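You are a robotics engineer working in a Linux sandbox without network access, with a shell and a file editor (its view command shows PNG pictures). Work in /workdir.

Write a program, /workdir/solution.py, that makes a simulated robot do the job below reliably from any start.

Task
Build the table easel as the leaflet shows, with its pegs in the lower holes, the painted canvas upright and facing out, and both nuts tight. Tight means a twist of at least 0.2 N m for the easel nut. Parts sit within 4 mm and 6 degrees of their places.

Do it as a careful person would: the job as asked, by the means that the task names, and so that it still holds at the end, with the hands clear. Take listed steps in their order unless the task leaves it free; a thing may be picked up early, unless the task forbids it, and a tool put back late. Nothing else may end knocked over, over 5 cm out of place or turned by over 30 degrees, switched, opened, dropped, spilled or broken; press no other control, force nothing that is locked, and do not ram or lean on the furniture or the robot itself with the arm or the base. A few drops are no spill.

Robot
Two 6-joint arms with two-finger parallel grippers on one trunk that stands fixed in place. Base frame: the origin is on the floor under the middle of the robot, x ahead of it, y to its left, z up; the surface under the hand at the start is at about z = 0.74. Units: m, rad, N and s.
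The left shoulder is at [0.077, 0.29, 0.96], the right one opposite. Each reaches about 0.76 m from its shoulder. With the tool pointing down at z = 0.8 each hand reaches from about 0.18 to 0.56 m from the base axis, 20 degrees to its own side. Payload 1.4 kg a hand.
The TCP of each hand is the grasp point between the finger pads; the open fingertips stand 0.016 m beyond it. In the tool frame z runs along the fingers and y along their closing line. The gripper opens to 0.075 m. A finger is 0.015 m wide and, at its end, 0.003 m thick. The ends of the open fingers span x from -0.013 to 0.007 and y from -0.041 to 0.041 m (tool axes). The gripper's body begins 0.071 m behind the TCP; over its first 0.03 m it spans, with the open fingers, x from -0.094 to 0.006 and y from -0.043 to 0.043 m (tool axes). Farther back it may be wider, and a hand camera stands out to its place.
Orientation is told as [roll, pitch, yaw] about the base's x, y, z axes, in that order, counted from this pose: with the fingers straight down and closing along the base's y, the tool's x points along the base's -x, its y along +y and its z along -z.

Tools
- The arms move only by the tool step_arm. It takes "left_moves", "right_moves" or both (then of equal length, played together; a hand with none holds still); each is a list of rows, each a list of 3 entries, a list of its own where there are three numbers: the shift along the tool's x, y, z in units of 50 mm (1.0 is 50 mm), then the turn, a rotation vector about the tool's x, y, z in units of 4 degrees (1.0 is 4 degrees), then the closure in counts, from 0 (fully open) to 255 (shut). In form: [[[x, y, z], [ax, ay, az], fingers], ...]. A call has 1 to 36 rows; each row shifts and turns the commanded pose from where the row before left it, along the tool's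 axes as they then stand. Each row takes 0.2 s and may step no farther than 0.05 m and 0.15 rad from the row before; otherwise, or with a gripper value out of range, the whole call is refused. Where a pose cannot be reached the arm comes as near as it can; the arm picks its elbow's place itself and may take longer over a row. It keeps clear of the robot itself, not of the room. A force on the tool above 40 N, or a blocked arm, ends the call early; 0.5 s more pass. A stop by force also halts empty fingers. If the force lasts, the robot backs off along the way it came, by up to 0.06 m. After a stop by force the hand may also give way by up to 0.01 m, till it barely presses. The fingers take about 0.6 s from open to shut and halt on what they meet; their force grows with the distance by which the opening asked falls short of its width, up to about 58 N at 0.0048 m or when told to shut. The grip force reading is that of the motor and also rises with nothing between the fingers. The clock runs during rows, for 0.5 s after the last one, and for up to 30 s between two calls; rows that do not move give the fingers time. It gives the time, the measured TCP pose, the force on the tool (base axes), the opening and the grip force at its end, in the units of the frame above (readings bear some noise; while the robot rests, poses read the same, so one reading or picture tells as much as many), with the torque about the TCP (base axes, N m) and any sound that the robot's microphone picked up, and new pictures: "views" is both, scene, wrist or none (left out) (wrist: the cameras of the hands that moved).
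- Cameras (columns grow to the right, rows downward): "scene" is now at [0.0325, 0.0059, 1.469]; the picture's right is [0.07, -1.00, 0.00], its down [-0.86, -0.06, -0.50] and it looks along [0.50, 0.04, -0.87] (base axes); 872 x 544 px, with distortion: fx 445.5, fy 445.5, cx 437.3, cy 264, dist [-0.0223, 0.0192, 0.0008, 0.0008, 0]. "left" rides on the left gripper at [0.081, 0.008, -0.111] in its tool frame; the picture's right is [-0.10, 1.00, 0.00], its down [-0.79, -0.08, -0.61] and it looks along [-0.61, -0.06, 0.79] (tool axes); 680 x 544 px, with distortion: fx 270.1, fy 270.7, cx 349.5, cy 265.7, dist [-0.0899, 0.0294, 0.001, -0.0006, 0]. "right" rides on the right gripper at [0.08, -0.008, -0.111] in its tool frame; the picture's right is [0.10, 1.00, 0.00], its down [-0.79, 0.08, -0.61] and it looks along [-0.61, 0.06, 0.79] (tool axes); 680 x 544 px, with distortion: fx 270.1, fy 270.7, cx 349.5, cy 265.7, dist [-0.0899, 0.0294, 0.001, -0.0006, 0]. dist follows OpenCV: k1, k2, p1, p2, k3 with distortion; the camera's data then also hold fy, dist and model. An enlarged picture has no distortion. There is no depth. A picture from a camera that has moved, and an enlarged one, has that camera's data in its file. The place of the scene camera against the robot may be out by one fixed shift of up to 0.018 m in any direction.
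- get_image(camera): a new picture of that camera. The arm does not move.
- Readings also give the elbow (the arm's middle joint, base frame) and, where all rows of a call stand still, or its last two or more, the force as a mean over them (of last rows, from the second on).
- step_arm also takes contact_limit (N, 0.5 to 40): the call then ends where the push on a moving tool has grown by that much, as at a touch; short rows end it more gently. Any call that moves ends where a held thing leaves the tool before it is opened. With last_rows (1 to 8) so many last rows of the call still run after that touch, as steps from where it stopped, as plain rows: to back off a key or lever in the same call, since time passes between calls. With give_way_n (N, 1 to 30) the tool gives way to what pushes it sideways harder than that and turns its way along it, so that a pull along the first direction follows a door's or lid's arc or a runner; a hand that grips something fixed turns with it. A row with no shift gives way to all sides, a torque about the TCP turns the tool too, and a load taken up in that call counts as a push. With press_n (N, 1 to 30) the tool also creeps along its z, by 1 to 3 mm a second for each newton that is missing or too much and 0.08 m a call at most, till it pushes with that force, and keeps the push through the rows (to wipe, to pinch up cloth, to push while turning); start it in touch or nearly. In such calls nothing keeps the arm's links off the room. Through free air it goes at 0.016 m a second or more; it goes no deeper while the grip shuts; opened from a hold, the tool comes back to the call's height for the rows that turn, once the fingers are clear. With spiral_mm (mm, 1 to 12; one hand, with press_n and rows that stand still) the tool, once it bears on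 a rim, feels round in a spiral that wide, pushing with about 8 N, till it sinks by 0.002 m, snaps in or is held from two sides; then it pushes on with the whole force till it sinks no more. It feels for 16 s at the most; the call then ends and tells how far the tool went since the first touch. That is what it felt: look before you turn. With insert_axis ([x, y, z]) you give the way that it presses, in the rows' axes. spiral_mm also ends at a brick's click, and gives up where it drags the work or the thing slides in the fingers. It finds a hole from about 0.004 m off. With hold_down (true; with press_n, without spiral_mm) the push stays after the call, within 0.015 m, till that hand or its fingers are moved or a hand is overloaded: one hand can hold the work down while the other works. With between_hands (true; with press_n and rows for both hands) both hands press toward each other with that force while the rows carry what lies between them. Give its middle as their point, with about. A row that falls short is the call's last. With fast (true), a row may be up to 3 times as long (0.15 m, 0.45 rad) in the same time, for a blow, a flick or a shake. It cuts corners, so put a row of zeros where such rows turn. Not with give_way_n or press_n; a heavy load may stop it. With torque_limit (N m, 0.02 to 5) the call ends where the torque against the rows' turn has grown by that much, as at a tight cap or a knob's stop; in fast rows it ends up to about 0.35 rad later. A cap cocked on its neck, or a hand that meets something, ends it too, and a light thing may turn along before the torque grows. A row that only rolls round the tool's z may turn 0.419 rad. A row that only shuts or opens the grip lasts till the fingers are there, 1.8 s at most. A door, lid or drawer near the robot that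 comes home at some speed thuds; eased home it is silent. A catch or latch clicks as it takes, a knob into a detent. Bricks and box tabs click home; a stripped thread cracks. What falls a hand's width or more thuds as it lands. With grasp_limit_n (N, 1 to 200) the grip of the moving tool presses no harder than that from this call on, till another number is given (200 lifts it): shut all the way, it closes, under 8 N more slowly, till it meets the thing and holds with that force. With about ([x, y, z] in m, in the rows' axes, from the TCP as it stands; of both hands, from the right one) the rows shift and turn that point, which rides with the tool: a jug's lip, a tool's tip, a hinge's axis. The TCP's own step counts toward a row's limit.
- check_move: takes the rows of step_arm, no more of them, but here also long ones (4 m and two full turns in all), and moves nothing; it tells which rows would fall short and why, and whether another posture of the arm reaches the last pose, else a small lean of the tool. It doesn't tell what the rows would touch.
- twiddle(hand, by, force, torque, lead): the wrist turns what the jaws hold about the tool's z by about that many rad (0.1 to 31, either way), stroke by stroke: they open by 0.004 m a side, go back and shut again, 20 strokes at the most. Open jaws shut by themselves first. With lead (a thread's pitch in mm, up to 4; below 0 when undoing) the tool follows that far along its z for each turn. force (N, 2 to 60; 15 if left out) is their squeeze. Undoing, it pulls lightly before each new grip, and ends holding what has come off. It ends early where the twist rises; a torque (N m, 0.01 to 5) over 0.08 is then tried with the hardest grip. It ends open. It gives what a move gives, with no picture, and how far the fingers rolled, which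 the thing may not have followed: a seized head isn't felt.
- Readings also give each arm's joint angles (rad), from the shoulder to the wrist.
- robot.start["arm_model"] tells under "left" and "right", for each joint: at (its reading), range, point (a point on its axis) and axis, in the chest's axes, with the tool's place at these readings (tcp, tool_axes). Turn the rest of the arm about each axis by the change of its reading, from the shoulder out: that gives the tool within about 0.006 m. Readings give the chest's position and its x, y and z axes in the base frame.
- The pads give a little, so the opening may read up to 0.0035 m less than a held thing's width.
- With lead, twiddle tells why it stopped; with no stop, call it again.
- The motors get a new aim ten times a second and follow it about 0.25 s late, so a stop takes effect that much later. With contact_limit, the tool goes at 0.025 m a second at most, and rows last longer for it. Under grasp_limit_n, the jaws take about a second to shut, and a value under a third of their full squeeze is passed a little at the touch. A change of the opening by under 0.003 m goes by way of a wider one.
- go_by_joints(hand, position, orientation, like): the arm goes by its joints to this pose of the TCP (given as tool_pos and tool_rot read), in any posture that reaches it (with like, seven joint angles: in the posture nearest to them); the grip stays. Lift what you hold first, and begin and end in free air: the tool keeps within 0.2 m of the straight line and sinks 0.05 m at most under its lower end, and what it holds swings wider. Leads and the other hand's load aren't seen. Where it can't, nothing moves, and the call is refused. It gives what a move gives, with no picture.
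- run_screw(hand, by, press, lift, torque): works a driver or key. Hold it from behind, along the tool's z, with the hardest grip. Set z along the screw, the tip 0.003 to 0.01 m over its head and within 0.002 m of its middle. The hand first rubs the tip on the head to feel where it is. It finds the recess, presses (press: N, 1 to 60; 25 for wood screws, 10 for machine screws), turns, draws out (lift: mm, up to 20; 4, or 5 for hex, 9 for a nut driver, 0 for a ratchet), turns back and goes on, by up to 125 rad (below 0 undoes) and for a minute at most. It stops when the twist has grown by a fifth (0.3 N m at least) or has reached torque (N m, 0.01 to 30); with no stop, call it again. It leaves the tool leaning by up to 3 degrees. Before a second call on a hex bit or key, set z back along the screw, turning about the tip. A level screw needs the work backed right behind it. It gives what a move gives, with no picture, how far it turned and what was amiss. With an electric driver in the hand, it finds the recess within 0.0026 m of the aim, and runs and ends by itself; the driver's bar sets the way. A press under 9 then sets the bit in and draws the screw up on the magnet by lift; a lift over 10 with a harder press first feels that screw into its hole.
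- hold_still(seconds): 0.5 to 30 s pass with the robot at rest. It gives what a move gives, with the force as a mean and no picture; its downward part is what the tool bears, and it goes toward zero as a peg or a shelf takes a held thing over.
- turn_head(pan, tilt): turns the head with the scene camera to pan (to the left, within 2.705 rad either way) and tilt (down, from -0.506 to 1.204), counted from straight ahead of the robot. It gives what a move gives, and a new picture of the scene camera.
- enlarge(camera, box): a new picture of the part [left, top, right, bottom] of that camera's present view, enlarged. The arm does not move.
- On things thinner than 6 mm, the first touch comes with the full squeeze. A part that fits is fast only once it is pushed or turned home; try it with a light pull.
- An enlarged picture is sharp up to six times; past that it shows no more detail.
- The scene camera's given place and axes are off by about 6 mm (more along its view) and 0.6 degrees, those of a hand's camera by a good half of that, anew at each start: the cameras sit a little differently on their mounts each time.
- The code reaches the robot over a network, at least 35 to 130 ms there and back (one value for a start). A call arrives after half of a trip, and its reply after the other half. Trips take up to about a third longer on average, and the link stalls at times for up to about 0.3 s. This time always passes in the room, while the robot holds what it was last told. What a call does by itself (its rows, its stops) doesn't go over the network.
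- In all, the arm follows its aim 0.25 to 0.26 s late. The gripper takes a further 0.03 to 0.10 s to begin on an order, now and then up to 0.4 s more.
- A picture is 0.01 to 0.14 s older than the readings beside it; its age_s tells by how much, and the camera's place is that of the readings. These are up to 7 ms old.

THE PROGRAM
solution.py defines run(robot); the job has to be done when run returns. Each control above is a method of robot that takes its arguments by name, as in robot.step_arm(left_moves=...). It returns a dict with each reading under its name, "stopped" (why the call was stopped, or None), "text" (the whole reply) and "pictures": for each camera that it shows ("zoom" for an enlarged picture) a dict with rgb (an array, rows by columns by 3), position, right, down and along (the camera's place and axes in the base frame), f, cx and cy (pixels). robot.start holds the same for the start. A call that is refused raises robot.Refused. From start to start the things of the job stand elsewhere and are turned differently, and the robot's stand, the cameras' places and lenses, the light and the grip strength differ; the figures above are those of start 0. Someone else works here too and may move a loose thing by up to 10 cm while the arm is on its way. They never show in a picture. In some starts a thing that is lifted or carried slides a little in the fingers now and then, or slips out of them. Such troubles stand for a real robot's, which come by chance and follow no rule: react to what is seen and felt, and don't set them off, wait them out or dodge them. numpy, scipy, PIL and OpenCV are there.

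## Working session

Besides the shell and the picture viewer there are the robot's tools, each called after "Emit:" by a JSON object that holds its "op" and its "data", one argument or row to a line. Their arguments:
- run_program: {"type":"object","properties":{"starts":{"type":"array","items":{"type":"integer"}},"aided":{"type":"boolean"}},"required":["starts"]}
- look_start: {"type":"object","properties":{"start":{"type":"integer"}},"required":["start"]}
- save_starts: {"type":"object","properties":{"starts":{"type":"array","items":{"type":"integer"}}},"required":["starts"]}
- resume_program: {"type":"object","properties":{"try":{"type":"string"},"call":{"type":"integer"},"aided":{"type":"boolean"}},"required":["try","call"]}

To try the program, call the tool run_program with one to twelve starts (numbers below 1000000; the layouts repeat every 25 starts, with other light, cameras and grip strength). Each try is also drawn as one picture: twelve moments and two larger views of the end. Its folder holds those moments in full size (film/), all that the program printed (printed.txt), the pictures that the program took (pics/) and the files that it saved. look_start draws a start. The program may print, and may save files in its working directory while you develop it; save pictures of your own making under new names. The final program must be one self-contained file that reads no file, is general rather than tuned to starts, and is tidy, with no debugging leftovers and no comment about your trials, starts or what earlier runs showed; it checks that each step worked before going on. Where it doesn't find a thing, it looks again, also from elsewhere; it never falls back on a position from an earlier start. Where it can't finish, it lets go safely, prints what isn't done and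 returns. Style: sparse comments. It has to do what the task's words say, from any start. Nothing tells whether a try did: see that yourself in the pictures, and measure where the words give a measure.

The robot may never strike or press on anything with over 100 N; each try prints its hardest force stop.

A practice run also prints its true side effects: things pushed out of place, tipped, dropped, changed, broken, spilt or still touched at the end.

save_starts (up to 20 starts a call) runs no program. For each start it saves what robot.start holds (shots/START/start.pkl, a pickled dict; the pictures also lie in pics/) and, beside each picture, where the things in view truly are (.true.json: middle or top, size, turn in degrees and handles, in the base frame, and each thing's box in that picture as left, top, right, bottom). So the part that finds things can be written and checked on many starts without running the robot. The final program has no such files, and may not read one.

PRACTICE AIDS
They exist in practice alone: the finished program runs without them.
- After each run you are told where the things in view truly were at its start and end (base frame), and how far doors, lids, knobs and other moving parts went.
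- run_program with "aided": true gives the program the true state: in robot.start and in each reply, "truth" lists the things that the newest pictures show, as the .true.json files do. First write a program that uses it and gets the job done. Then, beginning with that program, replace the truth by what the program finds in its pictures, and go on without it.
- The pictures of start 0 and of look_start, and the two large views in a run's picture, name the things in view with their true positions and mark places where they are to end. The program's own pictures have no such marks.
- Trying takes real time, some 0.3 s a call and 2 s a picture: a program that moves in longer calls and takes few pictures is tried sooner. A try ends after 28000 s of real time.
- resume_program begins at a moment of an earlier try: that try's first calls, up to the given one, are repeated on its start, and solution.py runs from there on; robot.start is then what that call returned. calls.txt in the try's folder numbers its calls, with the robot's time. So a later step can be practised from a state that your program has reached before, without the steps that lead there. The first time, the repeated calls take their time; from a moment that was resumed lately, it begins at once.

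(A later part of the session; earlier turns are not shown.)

```bash
cd /workdir/runs; sed -n '/MARK done rail/,$p' 028_start5/log.txt | cut -c1-170 | head -90
```

```text
99 187s MARK done rail 20:05:16 cpu 24
99 187s fetch foot right 0.3713 7 [0.     0.0288 0.022 ] [ 0.      0.2588 -0.9659]
109 210s take foot [-0.2 0.4 -0.3|-0.2 0.3 -0.2]
111 212s width 0.0313 0.032
113 214s turn 0 0.2117
113 214s MARK holds foot 20:06:03 cpu 26
117 226s vantage 1.034 0.7557 17
121 237s MARK over foot 20:06:57 cpu 28
125 239s seen [0.6 0.2 14.5|-0.4 -0.4 -0.1] 2 0
131 245s settle [0.5 0.6 1.8|0.4 -0.1 -0.0]
132 247s peck [0.5 1.2 13.1|0.6 -0.2 -0.0]
133 251s shove 3.5 1.2 0.7 [1.1 1.2 11.6|1.4 -0.1 -0.2] [-3.4 -2.3  1.5]
142 259s settle [0.4 -0.7 0.5|-0.2 -0.1 0.1]
143 260s peck [1.4 3.2 11.6|1.2 -0.4 0.0]
144 264s shove 3.5 1.2 0.7 [1.5 1.6 11.2|1.5 -0.3 -0.1] [-4.7 -2.5  1.2]
147 267s anchor right [2.0, 1.0, -7.0, 9.0, -7.0, 0.0] [0.51, 1.24, -0.8, -0.49, 0.31, -1.79]
150 270s settle [0.1 0.3 0.2|-0.0 0.1 -0.1]
151 271s peck [1.3 2.4 11.4|0.5 -0.3 0.1]
152 275s shove 3.5 1.2 0.7 [1.5 1.2 8.2|0.8 -0.5 -0.0] [-2.  -1.6  1. ]
156 276s seen [0.4 -3.4 14.3|-0.6 0.3 -0.5] 2 0
161 279s seen [-0.7 -0.3 13.2|-0.3 0.4 -0.0] 2 0
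163 281s settle [-0.2 -0.1 -1.3|-0.3 0.1 0.0]
164 283s peck [0.8 3.4 9.8|0.9 -0.1 0.1]
165 286s shove 3.5 1.2 0.7 [1.0 2.2 9.1|1.1 -0.6 0.3] [-1.3 -1.3  2.6]
169 290s settle [0.2 0.1 1.0|0.1 -0.0 -0.1]
170 292s peck [-1.3 0.5 9.3|0.4 -0.1 0.3]
171 296s shove 3.5 1.2 0.7 [-0.5 0.4 8.6|1.0 -0.2 0.1] [-4.2 -1.4  2.2]
178 302s settle [0.2 -0.6 -1.4|-0.0 -0.0 -0.0]
179 304s peck [0.7 0.9 9.1|0.7 -0.0 -0.0]
180 308s shove 3.5 1.2 0.7 [-0.2 0.5 8.4|0.7 -0.1 0.1] [-4.  -3.1  0.8]
184 308s seen [0.5 -0.3 14.6|-0.4 -0.0 0.1] 2 0
185 310s settle [-0.1 0.4 0.8|-0.2 -0.1 0.2]
186 312s peck [-1.7 2.6 9.3|0.8 0.2 0.2]
187 316s shove 3.5 1.2 0.7 [-0.7 1.5 9.3|0.8 0.1 0.2] [-4.1 -2.6  2.4]
192 321s settle [-1.6 0.9 -0.6|0.1 0.3 0.1]
193 322s peck [-1.9 3.5 9.5|0.9 0.0 0.2]
194 326s shove 3.5 1.2 0.7 [-0.9 2.5 9.0|0.8 -0.3 0.3] [-3.5 -2.3  2.9]
199 331s settle [0.2 0.5 0.6|-0.1 -0.1 0.1]
200 332s peck [1.1 2.8 9.1|0.8 -0.3 0.1]
201 336s shove 3.5 1.2 0.7 [0.9 1.4 8.9|0.8 -0.1 0.1] [-3.3 -2.7  1.8]
205 337s seen [-0.4 0.3 12.0|-0.2 0.3 -0.2] 2 0
207 340s anchor right [-0.0, -5.0, 9.0, -4.0, -0.0, 0.0] [0.51, 1.22, -0.77, -0.5, 0.3, -1.78]
211 343s settle [0.5 1.1 1.4|0.1 -0.2 0.2]
212 345s peck [0.3 2.3 9.0|0.7 -0.4 0.1]
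213 349s shove 3.5 1.2 0.7 [1.0 0.8 8.6|0.8 0.2 0.2] [-4.1 -1.8  2.5]
220 355s settle [-1.3 -0.1 -1.8|0.0 0.3 -0.0]
221 357s peck [-0.3 2.9 9.6|0.7 -0.1 -0.0]
222 361s shove 3.5 1.2 0.7 [0.5 0.9 9.3|0.8 -0.2 -0.0] [-3.3 -1.5  1.5]
229 367s settle [0.3 -0.2 1.3|-0.1 -0.0 -0.0]
230 369s peck [1.0 1.1 8.8|0.7 -0.1 0.0]
231 372s shove 3.5 1.2 0.7 [0.8 0.4 8.5|0.7 -0.1 -0.0] [-3.2 -1.1  2.3]
231 372s Traceback (most recent call last):
  File "/workdir/dev/harness.py", line 47, in start
    try:j.build()
        ~~~~~~~^^
  File "/workdir/dev/job.py", line 314, in build
    self.fill(slot)
    ~~~~~~~~~^^^^^^
  File "/workdir/dev/job.py", line 301, in fill
    getattr(self, 'lay_' + slot.kind)(arm, slot)
    ~~~~~~~~~~~~~~~~~~~~~~~~~~~~~~~~~^^^^^^^^^^^
  File "/workdir/dev/job.py", line 255, in lay_foot
    self.enter(arm)
    ~~~~~~~~~~^^^^^
  File "/workdir/dev/job.py", line 218, in enter
    raise Trouble('the %s does not go in' % self.slot.kind)
arm.Trouble: the foot does not go in

231 372s MARK failed 20:12:02 cpu 30
```

```bash
cd /workdir/runs; cut -c1-170 028_start4/log.txt
```

```text
9 5s MARK surveyed 19:59:47 cpu 12
21 49s anchor left [-0.0, 3.0, -9.0, 3.0, -0.0, -1.0] [1.35, 0.16, 0.07, -0.28, -0.01, -0.13]
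33 80s site [0.43 0.08 0.74] 0.3491
33 80s MARK prepared 20:01:47 cpu 15
33 80s aside nut right [ 0.285 -0.01   0.74 ] 0
40 98s take nut [0.5 -1.0 -0.8|0.1 0.1 0.1]
42 100s width 0.0248 0.026
49 110s down [-1.2 -0.4 -0.5|-0.1 0.3 0.1]
53 114s MARK aside 20:02:57 cpu 18
53 114s fetch rail right 0.4573 11 [-0.0106  0.      0.0199] [ 0.5    0.    -0.866]
55 122s anchor right [0.0, 3.0, -7.0, 0.0, -0.0, -0.0] [0.56, 0.99, -0.47, -1.05, 0.2, 0.31]
64 130s take rail [0.7 0.6 0.6|-0.1 0.0 -0.0]
66 133s width 0.0294 0.03
69 136s turn 0 0.2697
69 136s MARK holds rail 20:03:39 cpu 19
74 145s down [0.6 -0.0 -0.2|0.1 -0.1 -0.0]
78 148s MARK done rail 20:04:07 cpu 20
78 148s fetch foot right 1.053 2 [0.     0.0158 0.0173] [ 0.      0.766  -0.6428]
87 165s take foot [-0.9 0.4 0.6|0.1 0.0 0.3]
89 168s width 0.0314 0.032
91 169s turn 0 0.2662
91 169s MARK holds foot 20:04:44 cpu 22
94 186s anchor right [-1.0, -4.0, -12.0, 9.0, 0.0, -0.0] [0.54, 1.3, -0.94, -0.58, 0.85, 1.22]
95 186s vantage 0.7527 0.5879 35
99 197s MARK over foot 20:05:46 cpu 24
103 199s seen [4.2 0.5 12.8|-0.2 -1.0 -0.0] 2 0
108 202s seen [0.2 0.7 10.2|-0.0 -0.1 0.0] 2 0
114 209s settle [1.7 0.5 4.5|0.0 -0.4 -0.0]
115 211s peck [-2.8 0.0 -0.0|0.1 0.5 -0.1]
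116 212s shove 0 1 0 [-2.4 -0.7 0.4|-0.2 0.4 0.0] [-4.4 -1.7  0. ]
117 214s shove 0 0 0 [1.3 0.2 2.2|0.0 -0.3 0.0] [-4.3 -1.7 -0.5]
121 218s anchor right [-0.0, -1.0, -7.0, 2.0, 0.0, 0.0] [0.5, 1.32, -1.05, -0.48, 0.86, 1.28]
122 218s placed [0.5 0.4 0.2|1.1 0.4 0.4]
122 218s MARK done foot 20:06:39 cpu 26
122 218s fetch foot right 0.3964 11 [0.     0.0194 0.0199] [ 0.     0.5   -0.866]
132 247s take foot [-0.5 0.3 -0.5|-0.2 -0.1 -0.1]
134 249s width 0.0314 0.032
136 251s turn 0 0.07923
136 251s MARK holds foot 20:07:38 cpu 27
140 262s vantage 0.7076 0.5857 8
140 262s MARK over foot 20:08:01 cpu 29
143 265s seen [1.8 -0.2 12.2|-0.2 -0.5 0.1] 2 0
147 267s seen [0.2 -0.1 12.2|-0.1 -0.1 -0.0] 2 0
147 267s settle [0.2 -0.1 0.2|-0.1 -0.1 -0.0]
148 269s peck [0.2 0.4 4.4|0.1 -0.2 -0.0]
149 271s shove 0 1 0 [-0.0 0.4 1.8|0.0 -0.1 -0.0] [-2.2 -2.2  0.7]
150 272s shove 0 2 0 [-0.1 0.5 1.8|0.0 -0.1 -0.0] [-0.7  0.1  1.2]
151 276s shove 0 4 1 [-0.5 -0.1 0.5|0.2 0.1 0.3] [-2.1 -1.6  2.7]
152 277s shove 0 0 0 [0.8 0.2 0.9|0.3 -0.0 0.1] [ 0.1  0.6 -0.5]
156 280s placed [0.2 -0.3 -0.1|0.4 -0.2 0.0]
156 280s MARK done foot 20:08:43 cpu 30
156 280s fetch upright left 0.2482 14 [ 0.     -0.0076  0.0946] [ 0.      0.9397 -0.342 ]
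167 309s take upright [0.5 -0.9 0.1|0.2 0.1 0.1]
169 311s width 0.0172 0.018
171 313s turn 1 0.0762
171 313s MARK holds upright 20:09:36 cpu 31
175 326s vantage 0.8107 0.6801 44
175 326s MARK over upright 20:10:08 cpu 32
178 328s seen [-1.2 0.7 30.0|0.2 0.2 0.4] 2 0
182 331s seen [-0.5 0.5 29.7|-0.1 0.1 0.0] 2 0
185 334s settle [0.1 0.0 -0.1|-0.1 0.1 0.1]
186 336s peck [-0.3 0.4 20.6|0.1 0.1 0.1]
187 338s shove 0 1 0 [0.5 0.3 0.5|0.1 0.1 0.5] [-1.2  0.2  2.6]
188 339s shove 0 0 0 [0.5 -0.1 0.8|0.1 -0.2 0.0] [-1.9 -0.7  0.9]
193 344s placed [1.2 0.8 0.8|-0.6 -0.0 -0.6]
193 344s MARK done upright 20:10:51 cpu 33
193 344s fetch upright left 0.3801 6 [ 0.     -0.0076  0.0946] [ 0.      0.9397 -0.342 ]
200 358s take upright [-0.4 -0.0 -0.1|0.0 -0.1 0.1]
202 360s width 0.0172 0.018
204 362s turn 1 0.1928
204 362s MARK holds upright 20:11:21 cpu 34
208 374s vantage 0.6991 0.6311 45
208 374s MARK over upright 20:11:47 cpu 36
211 376s seen [-1.2 0.8 29.9|0.3 0.1 0.2] 2 0
215 379s seen [-0.8 0.1 30.0|0.2 -0.0 -0.1] 2 0
222 387s settle [0.7 -1.3 1.3|-0.3 -0.2 -0.1]
223 388s peck [-0.0 0.4 22.6|-0.0 -0.0 -0.0]
224 390s shove 0 1 0 [0.7 -0.1 0.1|0.1 -0.1 0.1] [-1.6  0.8  2. ]
225 392s shove 0 0 0 [1.0 -0.9 0.2|-0.3 -0.4 0.0] [ 0.  -0.7  1.5]
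229 397s anchor left [2.0, -9.0, 0.0, 6.0, -1.0, 0.0] [-0.34, 0.29, 1.13, -2.8, -0.88, -0.17]
230 397s placed [0.5 -0.5 0.4|-1.1 0.1 -0.1]
230 397s MARK done upright 20:12:39 cpu 37
230 397s aside peg right [ 0.33   -0.2701  0.7525] 3.142
239 424s take peg [0.4 0.6 0.2|-0.2 0.0 -0.1]
241 426s width 0.0119 0.013
247 435s down [0.5 1.0 -1.2|0.4 -0.2 0.0]
251 439s MARK aside 20:13:47 cpu 39
251 439s fetch peg right 0.3492 6 [ 0.     -0.0112  0.0148] [ 0.      0.2588 -0.9659]
257 451s take peg [0.1 -0.3 0.4|0.0 -0.1 -0.1]
259 453s width 0.0119 0.013
261 455s turn 3 0.2876
261 455s MARK holds peg 20:14:12 cpu 40
264 464s steady left 0.6202 [0.     0.0742 0.0321] [-0.     -0.7071 -0.7071]
273 482s presses [-0.2 -0.5 -1.5|0.1 0.1 -0.1] [-0.3 -0.6  9.3]
273 482s MARK over peg 20:15:07 cpu 41
275 484s seen [-1.1 0.2 16.4|-0.1 -0.4 -0.1] 2 0
279 487s seen [1.1 1.0 15.5|0.1 -0.2 0.3] 2 0
282 490s seen [0.4 1.0 15.6|-0.0 -0.1 0.1] 2 0
286 494s settle [0.3 1.2 -0.6|0.1 -0.0 0.1]
287 496s peck [3.4 -1.1 13.4|-0.4 -0.6 0.1]
288 500s shove 7.5 2.5 0.7 [3.2 -1.8 13.0|-0.6 -0.6 0.2] [-1.6 -2.9 -0.8]
289 500s seen [3.8 -2.1 14.6|-0.2 -0.8 0.3] 2 0
297 508s settle [-0.1 -0.9 0.4|-0.2 -0.1 -0.1]
298 509s peck [1.2 -1.4 13.0|-0.7 -0.7 -0.1]
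299 513s shove 7.5 2.5 0.7 [-0.5 0.3 2.6|0.8 0.7 0.3] [-0.3 -0.5 -1.3]
300 513s seen [0.3 0.3 0.5|0.6 1.3 -1.1] 1 0
301 515s shove -1 0.5 0 [0.8 -0.3 -0.2|-0.1 0.0 -0.0] [2.3 1.2 0. ]
302 515s seen [-0.0 -0.9 0.3|-0.1 -0.1 0.5] 1 0
303 516s shove 0 0 0 [-0.3 -0.8 0.6|-0.3 -0.1 -0.0] [-2.  -1.9  0.3]
309 523s placed [-0.9 0.3 -1.6|-0.3 -0.8 0.0]
309 523s MARK done peg 20:16:45 cpu 43
309 523s aside peg right [ 0.33   -0.3199  0.7525] 0
318 547s take peg [-0.2 0.3 0.9|-0.1 0.1 0.1]
320 549s width 0.0119 0.013
327 560s down [-1.7 -0.4 -1.1|-0.2 0.5 -0.0]
331 564s MARK aside 20:17:45 cpu 46
331 564s fetch peg right 0.3526 9 [ 0.     -0.0112  0.0148] [ 0.      0.2588 -0.9659]
337 576s take peg [-0.9 -0.7 0.4|0.1 0.1 -0.1]
339 578s width 0.0116 0.013
341 580s turn 1 0.08989
341 580s MARK holds peg 20:18:07 cpu 46
345 591s steady left 0.6164 [0.0067 0.0724 0.0321] [-0.3536 -0.6124 -0.7071]
353 608s presses [-1.1 0.2 -1.2|-0.0 0.1 -0.0] [ 0.8 -0.1 10.6]
353 608s MARK over peg 20:18:54 cpu 48
356 610s seen [-1.6 -0.5 15.9|-0.1 0.3 -0.1] 2 0
360 613s seen [0.7 1.1 17.1|0.0 -0.4 0.1] 2 0
364 615s seen [-0.9 -0.7 15.5|-0.2 0.2 -0.0] 2 0
366 618s settle [-0.4 -0.3 -0.4|-0.1 0.1 -0.0]
367 620s peck [0.8 -0.4 8.4|-0.2 -0.2 -0.0]
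369 620s seen [0.8 -0.5 8.4|-0.2 -0.1 -0.2] 2 0
370 622s shove -1 0.5 0 [-0.2 -0.9 -0.2|-0.2 0.1 -0.1] [ 0.2 -2.2  0.9]
371 622s seen [-0.1 -1.1 0.1|-0.1 -0.0 -0.8] 1 0
372 623s shove 0 0 0 [0.8 -0.9 0.2|-0.3 -0.0 -0.2] [ 0.3 -0.1  0.5]
376 628s anchor right [-1.0, -9.0, 2.0, 6.0, 1.0, 0.0] [0.74, 0.22, 1.03, -2.31, -0.17, -1.67]
379 631s placed [0.3 0.3 -1.5|-0.2 0.3 0.5]
379 631s MARK done peg 20:19:47 cpu 50
379 631s aside ledge left [ 0.3841 -0.2476  0.746 ] -1.309
390 663s take ledge [-1.1 0.7 -0.5|-0.0 -0.3 -0.0]
392 665s width 0.0452 0.046
401 686s down [0.9 0.7 1.3|0.1 -0.1 0.1]
405 690s MARK aside 20:21:09 cpu 54
405 690s fetch ledge left 1.328 3 [-0.0926 -0.0094  0.0165] [ 0.7193  0.     -0.6947]
411 700s take ledge [-0.9 -0.3 -0.8|-0.1 -0.1 0.1]
413 703s width 0.0452 0.046
415 705s turn 0 0.07152
415 705s MARK holds ledge 20:21:31 cpu 55
419 716s vantage 66.14 2.755 28
423 730s MARK over ledge 20:22:15 cpu 58
426 732s seen [-1.0 0.4 147.4|-0.0 -0.3 0.2] 3 0
430 734s seen [-0.6 -0.9 146.5|-0.1 -0.1 -0.1] 3 0
431 736s settle [-0.1 -0.2 -0.8|-0.1 0.0 0.0]
432 738s peck [-0.3 0.8 138.4|0.2 0.1 -0.0]
435 739s seen [-0.8 -0.5 146.4|-0.2 0.2 0.4] 3 0
439 744s settle [0.2 -0.5 -0.1|-0.1 -0.0 -0.0]
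440 745s peck [0.4 0.4 137.3|0.4 0.1 0.1]
441 752s shove 0 1 0 [24.3 -17.3 90.4|-3.8 -12.4 0.8] [-13.5   5.5  25.5]
442 757s shove 0 1.25 0 [21.9 -14.6 81.2|-3.4 -11.4 0.8] [-12.9   5.8  23.7]
443 764s shove 0 2.5 1 [21.1 -14.1 74.2|-3.0 -10.6 0.6] [-12.3   6.3  20.7]
444 771s shove 0 2.5 2 [19.7 -11.7 63.9|-3.4 -9.2 0.6] [-9.8  3.6 15.9]
444 771s Traceback (most recent call last):
  File "/workdir/dev/harness.py", line 47, in start
    try:j.build()
        ~~~~~~~^^
  File "/workdir/dev/job.py", line 314, in build
    self.fill(slot)
    ~~~~~~~~~^^^^^^
  File "/workdir/dev/job.py", line 301, in fill
    getattr(self, 'lay_' + slot.kind)(arm, slot)
    ~~~~~~~~~~~~~~~~~~~~~~~~~~~~~~~~~^^^^^^^^^^^
  File "/workdir/dev/job.py", line 277, in lay_ledge
    self.home(arm, 2.5)
    ~~~~~~~~~^^^^^^^^^^
  File "/workdir/dev/job.py", line 227, in home
    raise Trouble('the %s does not go home' % self.slot.kind)
arm.Trouble: the ledge does not go home

444 771s MARK failed 20:23:57 cpu 60
```

```bash
cd /workdir; grep -n "pic" runs/028_start4/all.txt | tail -22; ls runs/028_start4/film; cat dev/sh.py; cat dev/util.py
```

```text
548:423 730s   pic 103 upright OK n101 q0.98 c4.7 [0.1 0.4 -0.3|-0.1 -0.0 1.5]
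549:423 730s   pic 103 ledge OK n82 q1.00 c16.2 [-0.4 -0.7 -0.9|-1.3 0.1 0.2]
550:423 730s   pic 103 rail OK n33 q0.89 c1.0 [0.4 -0.1 -0.2|-0.0 0.0 -0.0]
551:423 730s   pic 103 foot OK n182 q0.96 c5.1 [0.1 -0.3 -0.5|-0.0 -0.1 0.2]
552:423 730s   pic 103 head OK n49 q0.91 c0.1 [-0.2 0.2 -0.0|0.0 -0.0 0.0]
553:423 730s   pic 103 peg OK n25 q0.93 c1.8 [0.3 -0.3 -0.3|0.8 -0.0 0.5]
555:425 732s   pic 104 ledge OK n183 q0.80 c0.3 [-0.0 0.1 0.0|0.0 -0.1 0.0]
556:425 732s   pic 104 upright OK n68 q0.99 c2.7 [0.3 0.9 -0.1|0.0 0.1 -0.0]
557:426 732s   pic 105 ledge BAD n177 q0.98 c28.1 [-0.6 -0.1 -0.6|-1.2 0.4 0.1]
558:426 732s   pic 105 upright OK n123 q1.00 c3.4 [0.1 0.6 -0.4|0.1 0.2 0.6]
559:426 732s   pic 105 upright OK n130 q0.97 c0.8 [-0.2 0.1 0.2|0.0 0.0 -0.1]
561:429 734s   pic 106 ledge OK n187 q0.80 c0.2 [-0.0 0.1 0.0|0.1 -0.0 0.0]
562:429 734s   pic 106 upright OK n67 q0.99 c2.1 [-0.3 -0.0 0.7|-0.0 0.1 0.0]
563:430 734s   pic 107 ledge BAD n180 q0.94 c29.9 [-0.4 0.1 -0.2|-1.2 0.3 0.2]
564:430 734s   pic 107 upright OK n123 q0.99 c3.4 [-0.0 0.6 -0.3|0.0 0.2 0.2]
565:430 734s   pic 107 upright OK n130 q0.97 c1.2 [-0.1 0.2 0.1|0.0 0.0 0.0]
569:434 739s   pic 108 ledge OK n184 q0.82 c0.3 [0.1 0.1 -0.0|0.1 0.0 0.0]
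570:434 739s   pic 108 upright OK n23 q0.97 c1.0 [-0.3 -0.1 0.6|0.1 -0.1 -0.0]
571:434 739s   pic 108 upright OK n74 q0.93 c0.9 [-0.3 0.6 0.2|0.1 0.0 -0.0]
572:435 739s   pic 109 ledge BAD n183 q0.97 c34.8 [0.2 0.2 0.2|-1.3 0.3 0.1]
573:435 739s   pic 109 upright OK n123 q0.99 c1.3 [0.3 0.4 -0.1|-0.0 -0.0 0.1]
574:435 739s   pic 109 upright OK n120 q0.98 c1.0 [0.0 0.0 0.2|0.0 0.0 -0.0]
00_0s.png
01_36s.png
02_68s.png
03_107s.png
04_135s.png
05_179s.png
06_237s.png
07_294s.png
08_373s.png
09_500s.png
10_623s.png
11_771s.png
import sys,glob;sys.path.insert(0,'/workdir/dev')
from util import *
# usage: sh.py run cols width pics...
d=glob.glob(f'/workdir/runs/{sys.argv[1]}*')[0];N=sys.argv[4:]
F=[f'{d}/ov/{int(n):03d}.jpg' if n.isdigit() else f'{d}/{n}' for n in N]
sheet(F,'/workdir/pics/s.png',int(sys.argv[2]),int(sys.argv[3]),N)
import pickle,glob,json,os
import numpy as np,cv2
def load_log(run):
    L=pickle.load(open(f'{run}/log.pkl','rb'));out=[];F={c:[f for f in sorted(glob.glob(f'{run}/pics/*_{c}.png')) if '/000_' not in f] for c in ('left','right','scene','zoom')}
    for l in L:
        for c,p in l['pics'].items():
            f=F[c].pop(0)
            out.append(dict(p,file=f,tag=l['tag'],cam=c,r=l['r'],cmd=l['cmd']))
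    return L,out
def rgb(f): return cv2.imread(f)[:,:,::-1].copy()
def sheet(ims,out,cols=3,w=520,labels=None):
    ims=[cv2.imread(i) if isinstance(i,str) else np.ascontiguousarray(i[:,:,::-1]) for i in ims]
    h=int(max(i.shape[0]*w/i.shape[1] for i in ims));rows=-(-len(ims)//cols)
    W=np.zeros((rows*h,cols*w,3),np.uint8)
    for k,i in enumerate(ims):
        i=cv2.resize(i,(w,int(i.shape[0]*w/i.shape[1])),interpolation=cv2.INTER_AREA)
        if labels: cv2.putText(i,str(labels[k]),(4,16),0,0.55,(0,255,255),2)
        W[k//cols*h:k//cols*h+i.shape[0],k%cols*w:k%cols*w+w]=i
    cv2.imwrite(out,W)
def overlay(view,traces,crop=None,zoom=1):
    im=cv2.resize(view.rgb,None,fx=zoom,fy=zoom,interpolation=cv2.INTER_CUBIC) if zoom!=1 else view.rgb.copy()
    U=[]
    for t in traces:
        if not len(t): continue
        w=t.misses(1.8)[1] if hasattr(t,'found') else np.zeros(len(t));U.append(t.u)
        for u,k in zip(t.u,w): cv2.circle(im,tuple(int(v) for v in ((u+.5)*zoom-.5)*8),9,(0,255,0) if k>0.25 else (255,0,255),-1,cv2.LINE_AA,3)
    if crop and U:
        U=np.vstack(U)*zoom;a=np.maximum(U.min(0)-crop,0).astype(int);b=(U.max(0)+crop).astype(int)
        s=np.array([im.shape[1],im.shape[0]]);c=(a+b)//2;k=min(1,max((b-a)/s));h=(s*k/2).astype(int);c=np.clip(c,h,s-h)
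        im=im[c[1]-h[1]:c[1]+h[1],c[0]-h[0]:c[0]+h[0]]
    return im
def load_pics(run):
    L,P=load_log(run);last=None;k=0
    for l in L:
        if 'left_tool_pos' in l['r']: last=l['r']
        for c in l['pics']:
            P[k]['r']=last;k+=1
    return P
```

View /workdir/runs/028_start4/film.png

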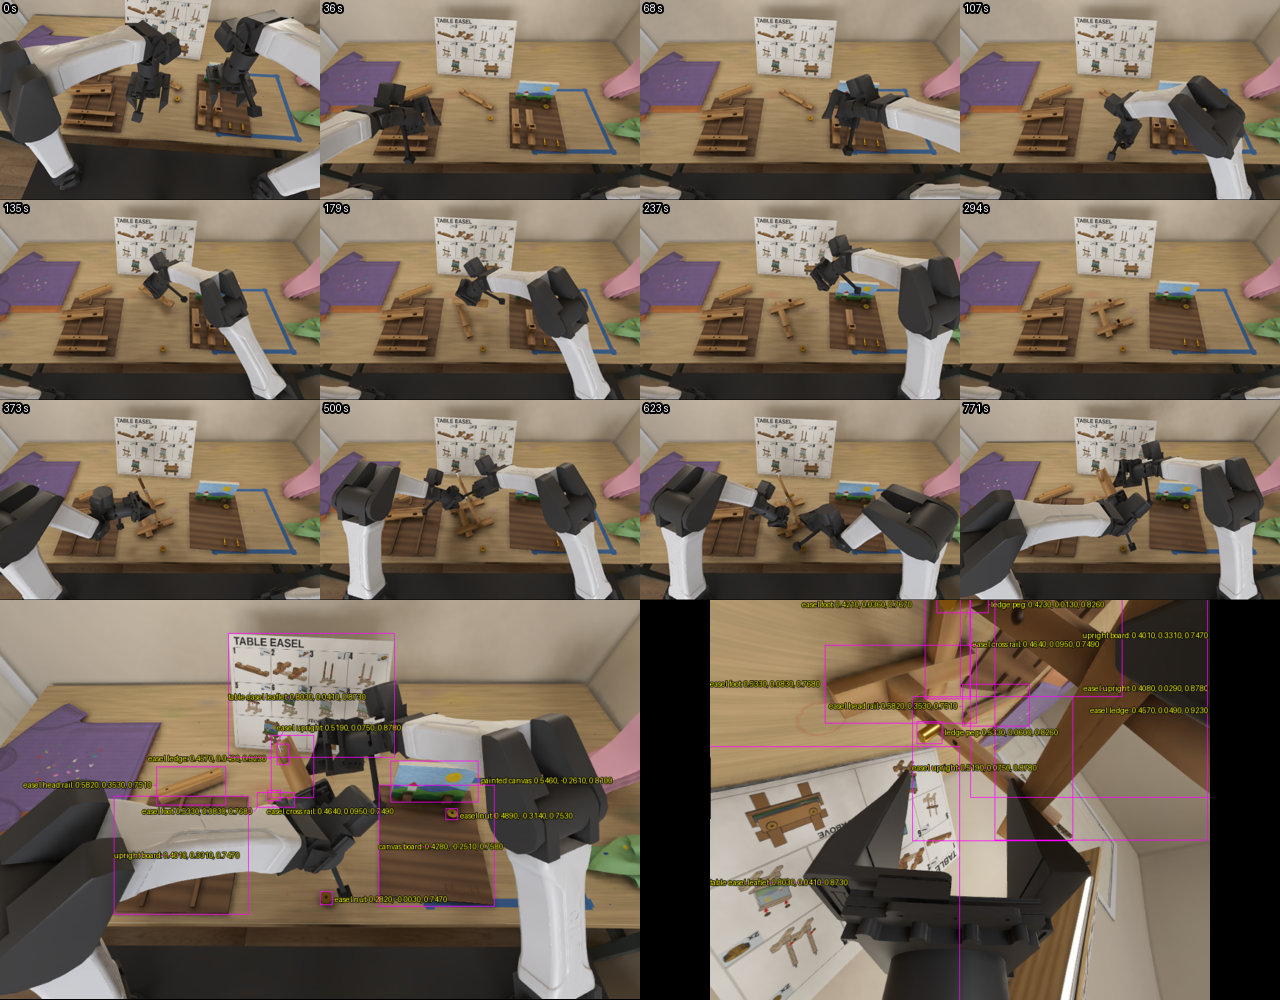

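```bash
cd /workdir; python dev/sh.py 028_start4 3 600 103 104 105 108 109 film/11_771s.png; grep -A22 -e "^--- 440 " -e "^--- 441 " runs/028_start4/replies.txt | cut -c1-150 | grep -v -e right_ -e chest
```

```text
--- 440 step_arm
time_s: 745.0
left_tool_pos: [0.3497, 0.0242, 0.9943]
left_tool_rot: [-0.356, -0.681, 0.604]
left_wrist_force: [0.3, 0.8, 0.6]
left_moment: [0.0, 0.1, -0.03]
left_gripper_width: 0.0452
left_grasp_force: 49.9
left_joint angles: [0.913, 0.106, 0.0, 1.759, 0.796, 2.176, 1.237]
left_elbow: [0.0889, 0.2619, 1.2232]
left joints allow a turn about the tool's z of: [3.491, -0.698]
head pan, tilt: [-0.002, 0.949]
--- 441 step_arm
time_s: 751.5
left_tool_pos: [0.3769, 0.0014, 0.9261]
left_tool_rot: [-0.581, -0.899, 0.848]
left_wrist_force: [-13.5, 5.5, 25.5]
left_mean force: [-13.87, 6.38, 25.36]
left_moment: [0.57, 0.29, 0.51]
left_gripper_width: 0.0452
left_grasp_force: 49.8
left_joint angles: [0.995, 0.257, 0.0, 1.993, 0.295, 2.463, 1.264]
left_elbow: [0.1071, 0.2268, 1.2149]
left joints allow a turn about the tool's z of: [3.491, -0.698]
```

View /workdir/pics/s.png

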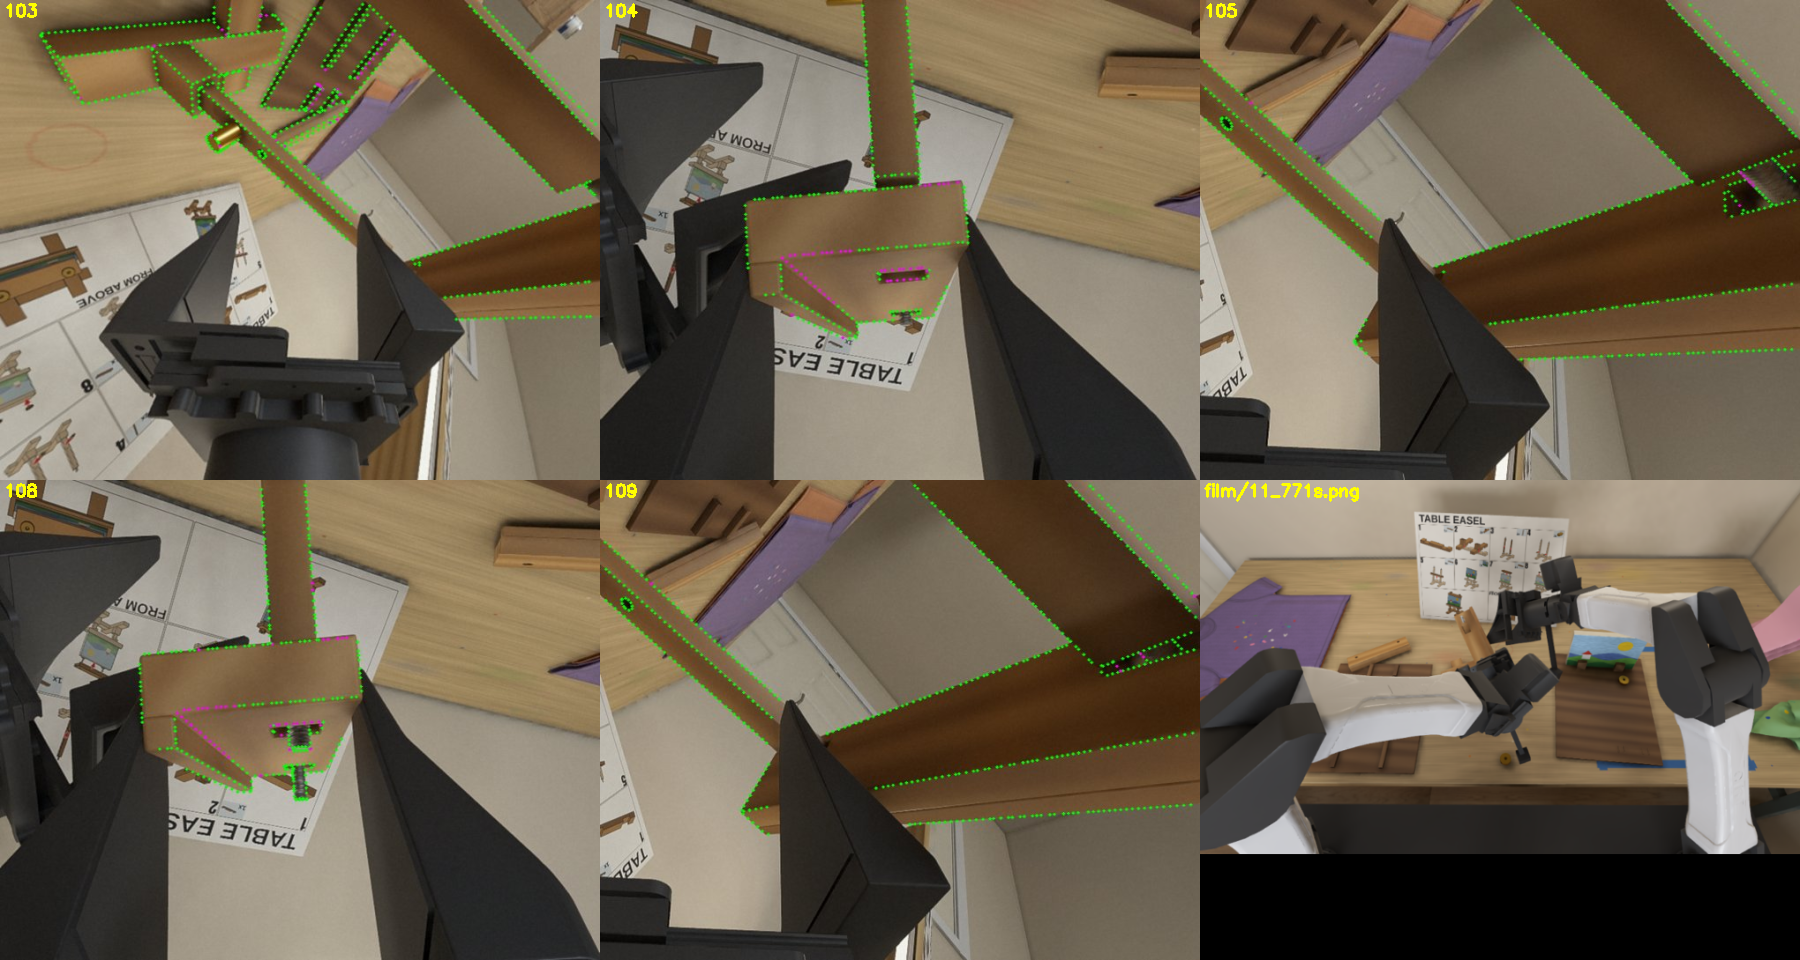

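```bash
cd /workdir/runs; sed -n '1,/MARK done rail/p' 028_start5/log.txt | cut -c1-170 | head -40; grep -n "nut" 028_start5/all.txt | cut -c1-120
```

```text
9 4s MARK surveyed 19:59:46 cpu 12
11 22s anchor left [-2.0, -1.0, 8.0, -3.0, 0.0, 1.0] [0.03, 0.21, 0.22, -0.69, -0.01, -0.02]
33 75s site [0.42 0.06 0.74] 0.3491
33 75s MARK prepared 20:01:40 cpu 15
33 75s aside foot right [ 0.3985 -0.46    0.74  ] 1.571
40 90s take foot [1.1 0.2 -0.5|-0.0 -0.1 -0.0]
42 92s width 0.0313 0.032
50 107s down [1.2 1.4 1.6|0.3 -0.2 -0.0]
54 110s MARK aside 20:02:54 cpu 18
54 110s aside nut left [0.465 0.305 0.746] 0
64 135s take nut [-0.1 1.0 0.0|-0.2 0.1 -0.0]
66 137s width 0 0.026
69 140s moved the fingers missed the nut
78 151s review ['nut'] [array([ 0.2801, -0.3911,  0.7446])]
78 151s fetch rail left 0.2491 38 [0.007  0.     0.0205] [-0.2588  0.     -0.9659]
86 170s take rail [-0.9 -0.8 -1.0|0.1 0.0 0.2]
88 172s width 0.0294 0.03
90 173s turn 1 0.07062
90 173s MARK holds rail 20:04:46 cpu 23
95 184s down [-0.3 1.3 -0.3|0.2 0.1 -0.1]
99 187s MARK done rail 20:05:16 cpu 24
8:9 4s   pic 1 nut OK n71 q0.97 c1.5 [4.5 -6.8 -11.9|-1.8 -2.1 4.6]
9:9 4s   pic 1 nut OK n61 q0.99 c1.8 [-3.7 -9.1 -13.3|-3.1 0.6 -0.0]
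25:12 22s   pic 2 nut OK n44 q1.00 c2.7 [-4.5 -0.8 -3.9|-0.3 -0.3 1.3]
35:15 26s   pic 3 nut OK n32 q1.00 c0.7 [-2.9 0.3 -2.7|-0.0 -0.2 -0.0]
45:18 33s   pic 4 nut OK n39 q1.00 c1.2 [-2.3 -1.3 -2.0|0.1 0.0 0.2]
53:24 51s   pic 5 nut OK n38 q1.00 c1.5 [2.7 -5.1 -4.4|0.1 0.2 0.1]
71:30 63s   pic 7 nut OK n35 q1.00 c0.9 [0.4 -3.9 -2.9|0.1 0.1 0.0]
78:37 87s   pic 8 nut OK n32 q0.97 c0.7 [0.4 -1.9 -1.5|-0.1 0.1 0.1]
89:48 104s   pic 11 nut OK n98 q0.94 c2.2 [0.6 1.6 -2.6|0.7 -0.5 2.2]
97:54 110s   pic 12 nut OK n87 q0.93 c1.4 [0.0 1.3 -2.7|0.4 -0.3 -0.6]
100:54 110s aside nut left [0.465 0.305 0.746] 0
106:60 130s   pic 13 nut OK n58 q0.95 c1.1 [0.4 -1.2 -2.6|0.3 0.4 -0.5]
107:61 130s   pic 14 nut OK n160 q0.91 c3.7 [0.9 -1.6 -2.9|-0.7 0.3 -0.1]
108:64 135s take nut [-0.1 1.0 0.0|-0.2 0.1 -0.0]
110:69 140s moved the fingers missed the nut
121:78 151s   pic 15 nut OK n71 q0.98 c2.0 [4.0 -8.8 -14.4|-0.4 0.3 0.1]
122:78 151s   pic 15 nut BAD n60 q0.03 c0.1 [-0.1 0.1 -0.8|-0.0 -0.0 -0.0]
123:78 151s   pic 15 nut OK n33 q1.00 c0.8 [2.5 -4.1 -7.2|1.0 0.9 5.0]
124:78 151s review ['nut'] [array([ 0.2801, -0.3911,  0.7446])]
155:105 206s   pic 21 nut OK n55 q0.93 c1.5 [-0.9 1.1 -0.5|-0.1 -0.2 0.4]
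156:105 206s   pic 21 nut OK n35 q0.89 c2.4 [-1.5 3.6 0.5|1.2 -0.4 2.8]
170:117 226s   pic 24 nut BAD n8 q0.73 c0.6 [-1.3 -1.6 -0.9|-0.0 0.1 -0.1]
171:117 226s   pic 24 nut BAD n7 q0.72 c0.1 [-0.4 -0.5 -0.3|-0.1 -0.1 0.3]
```

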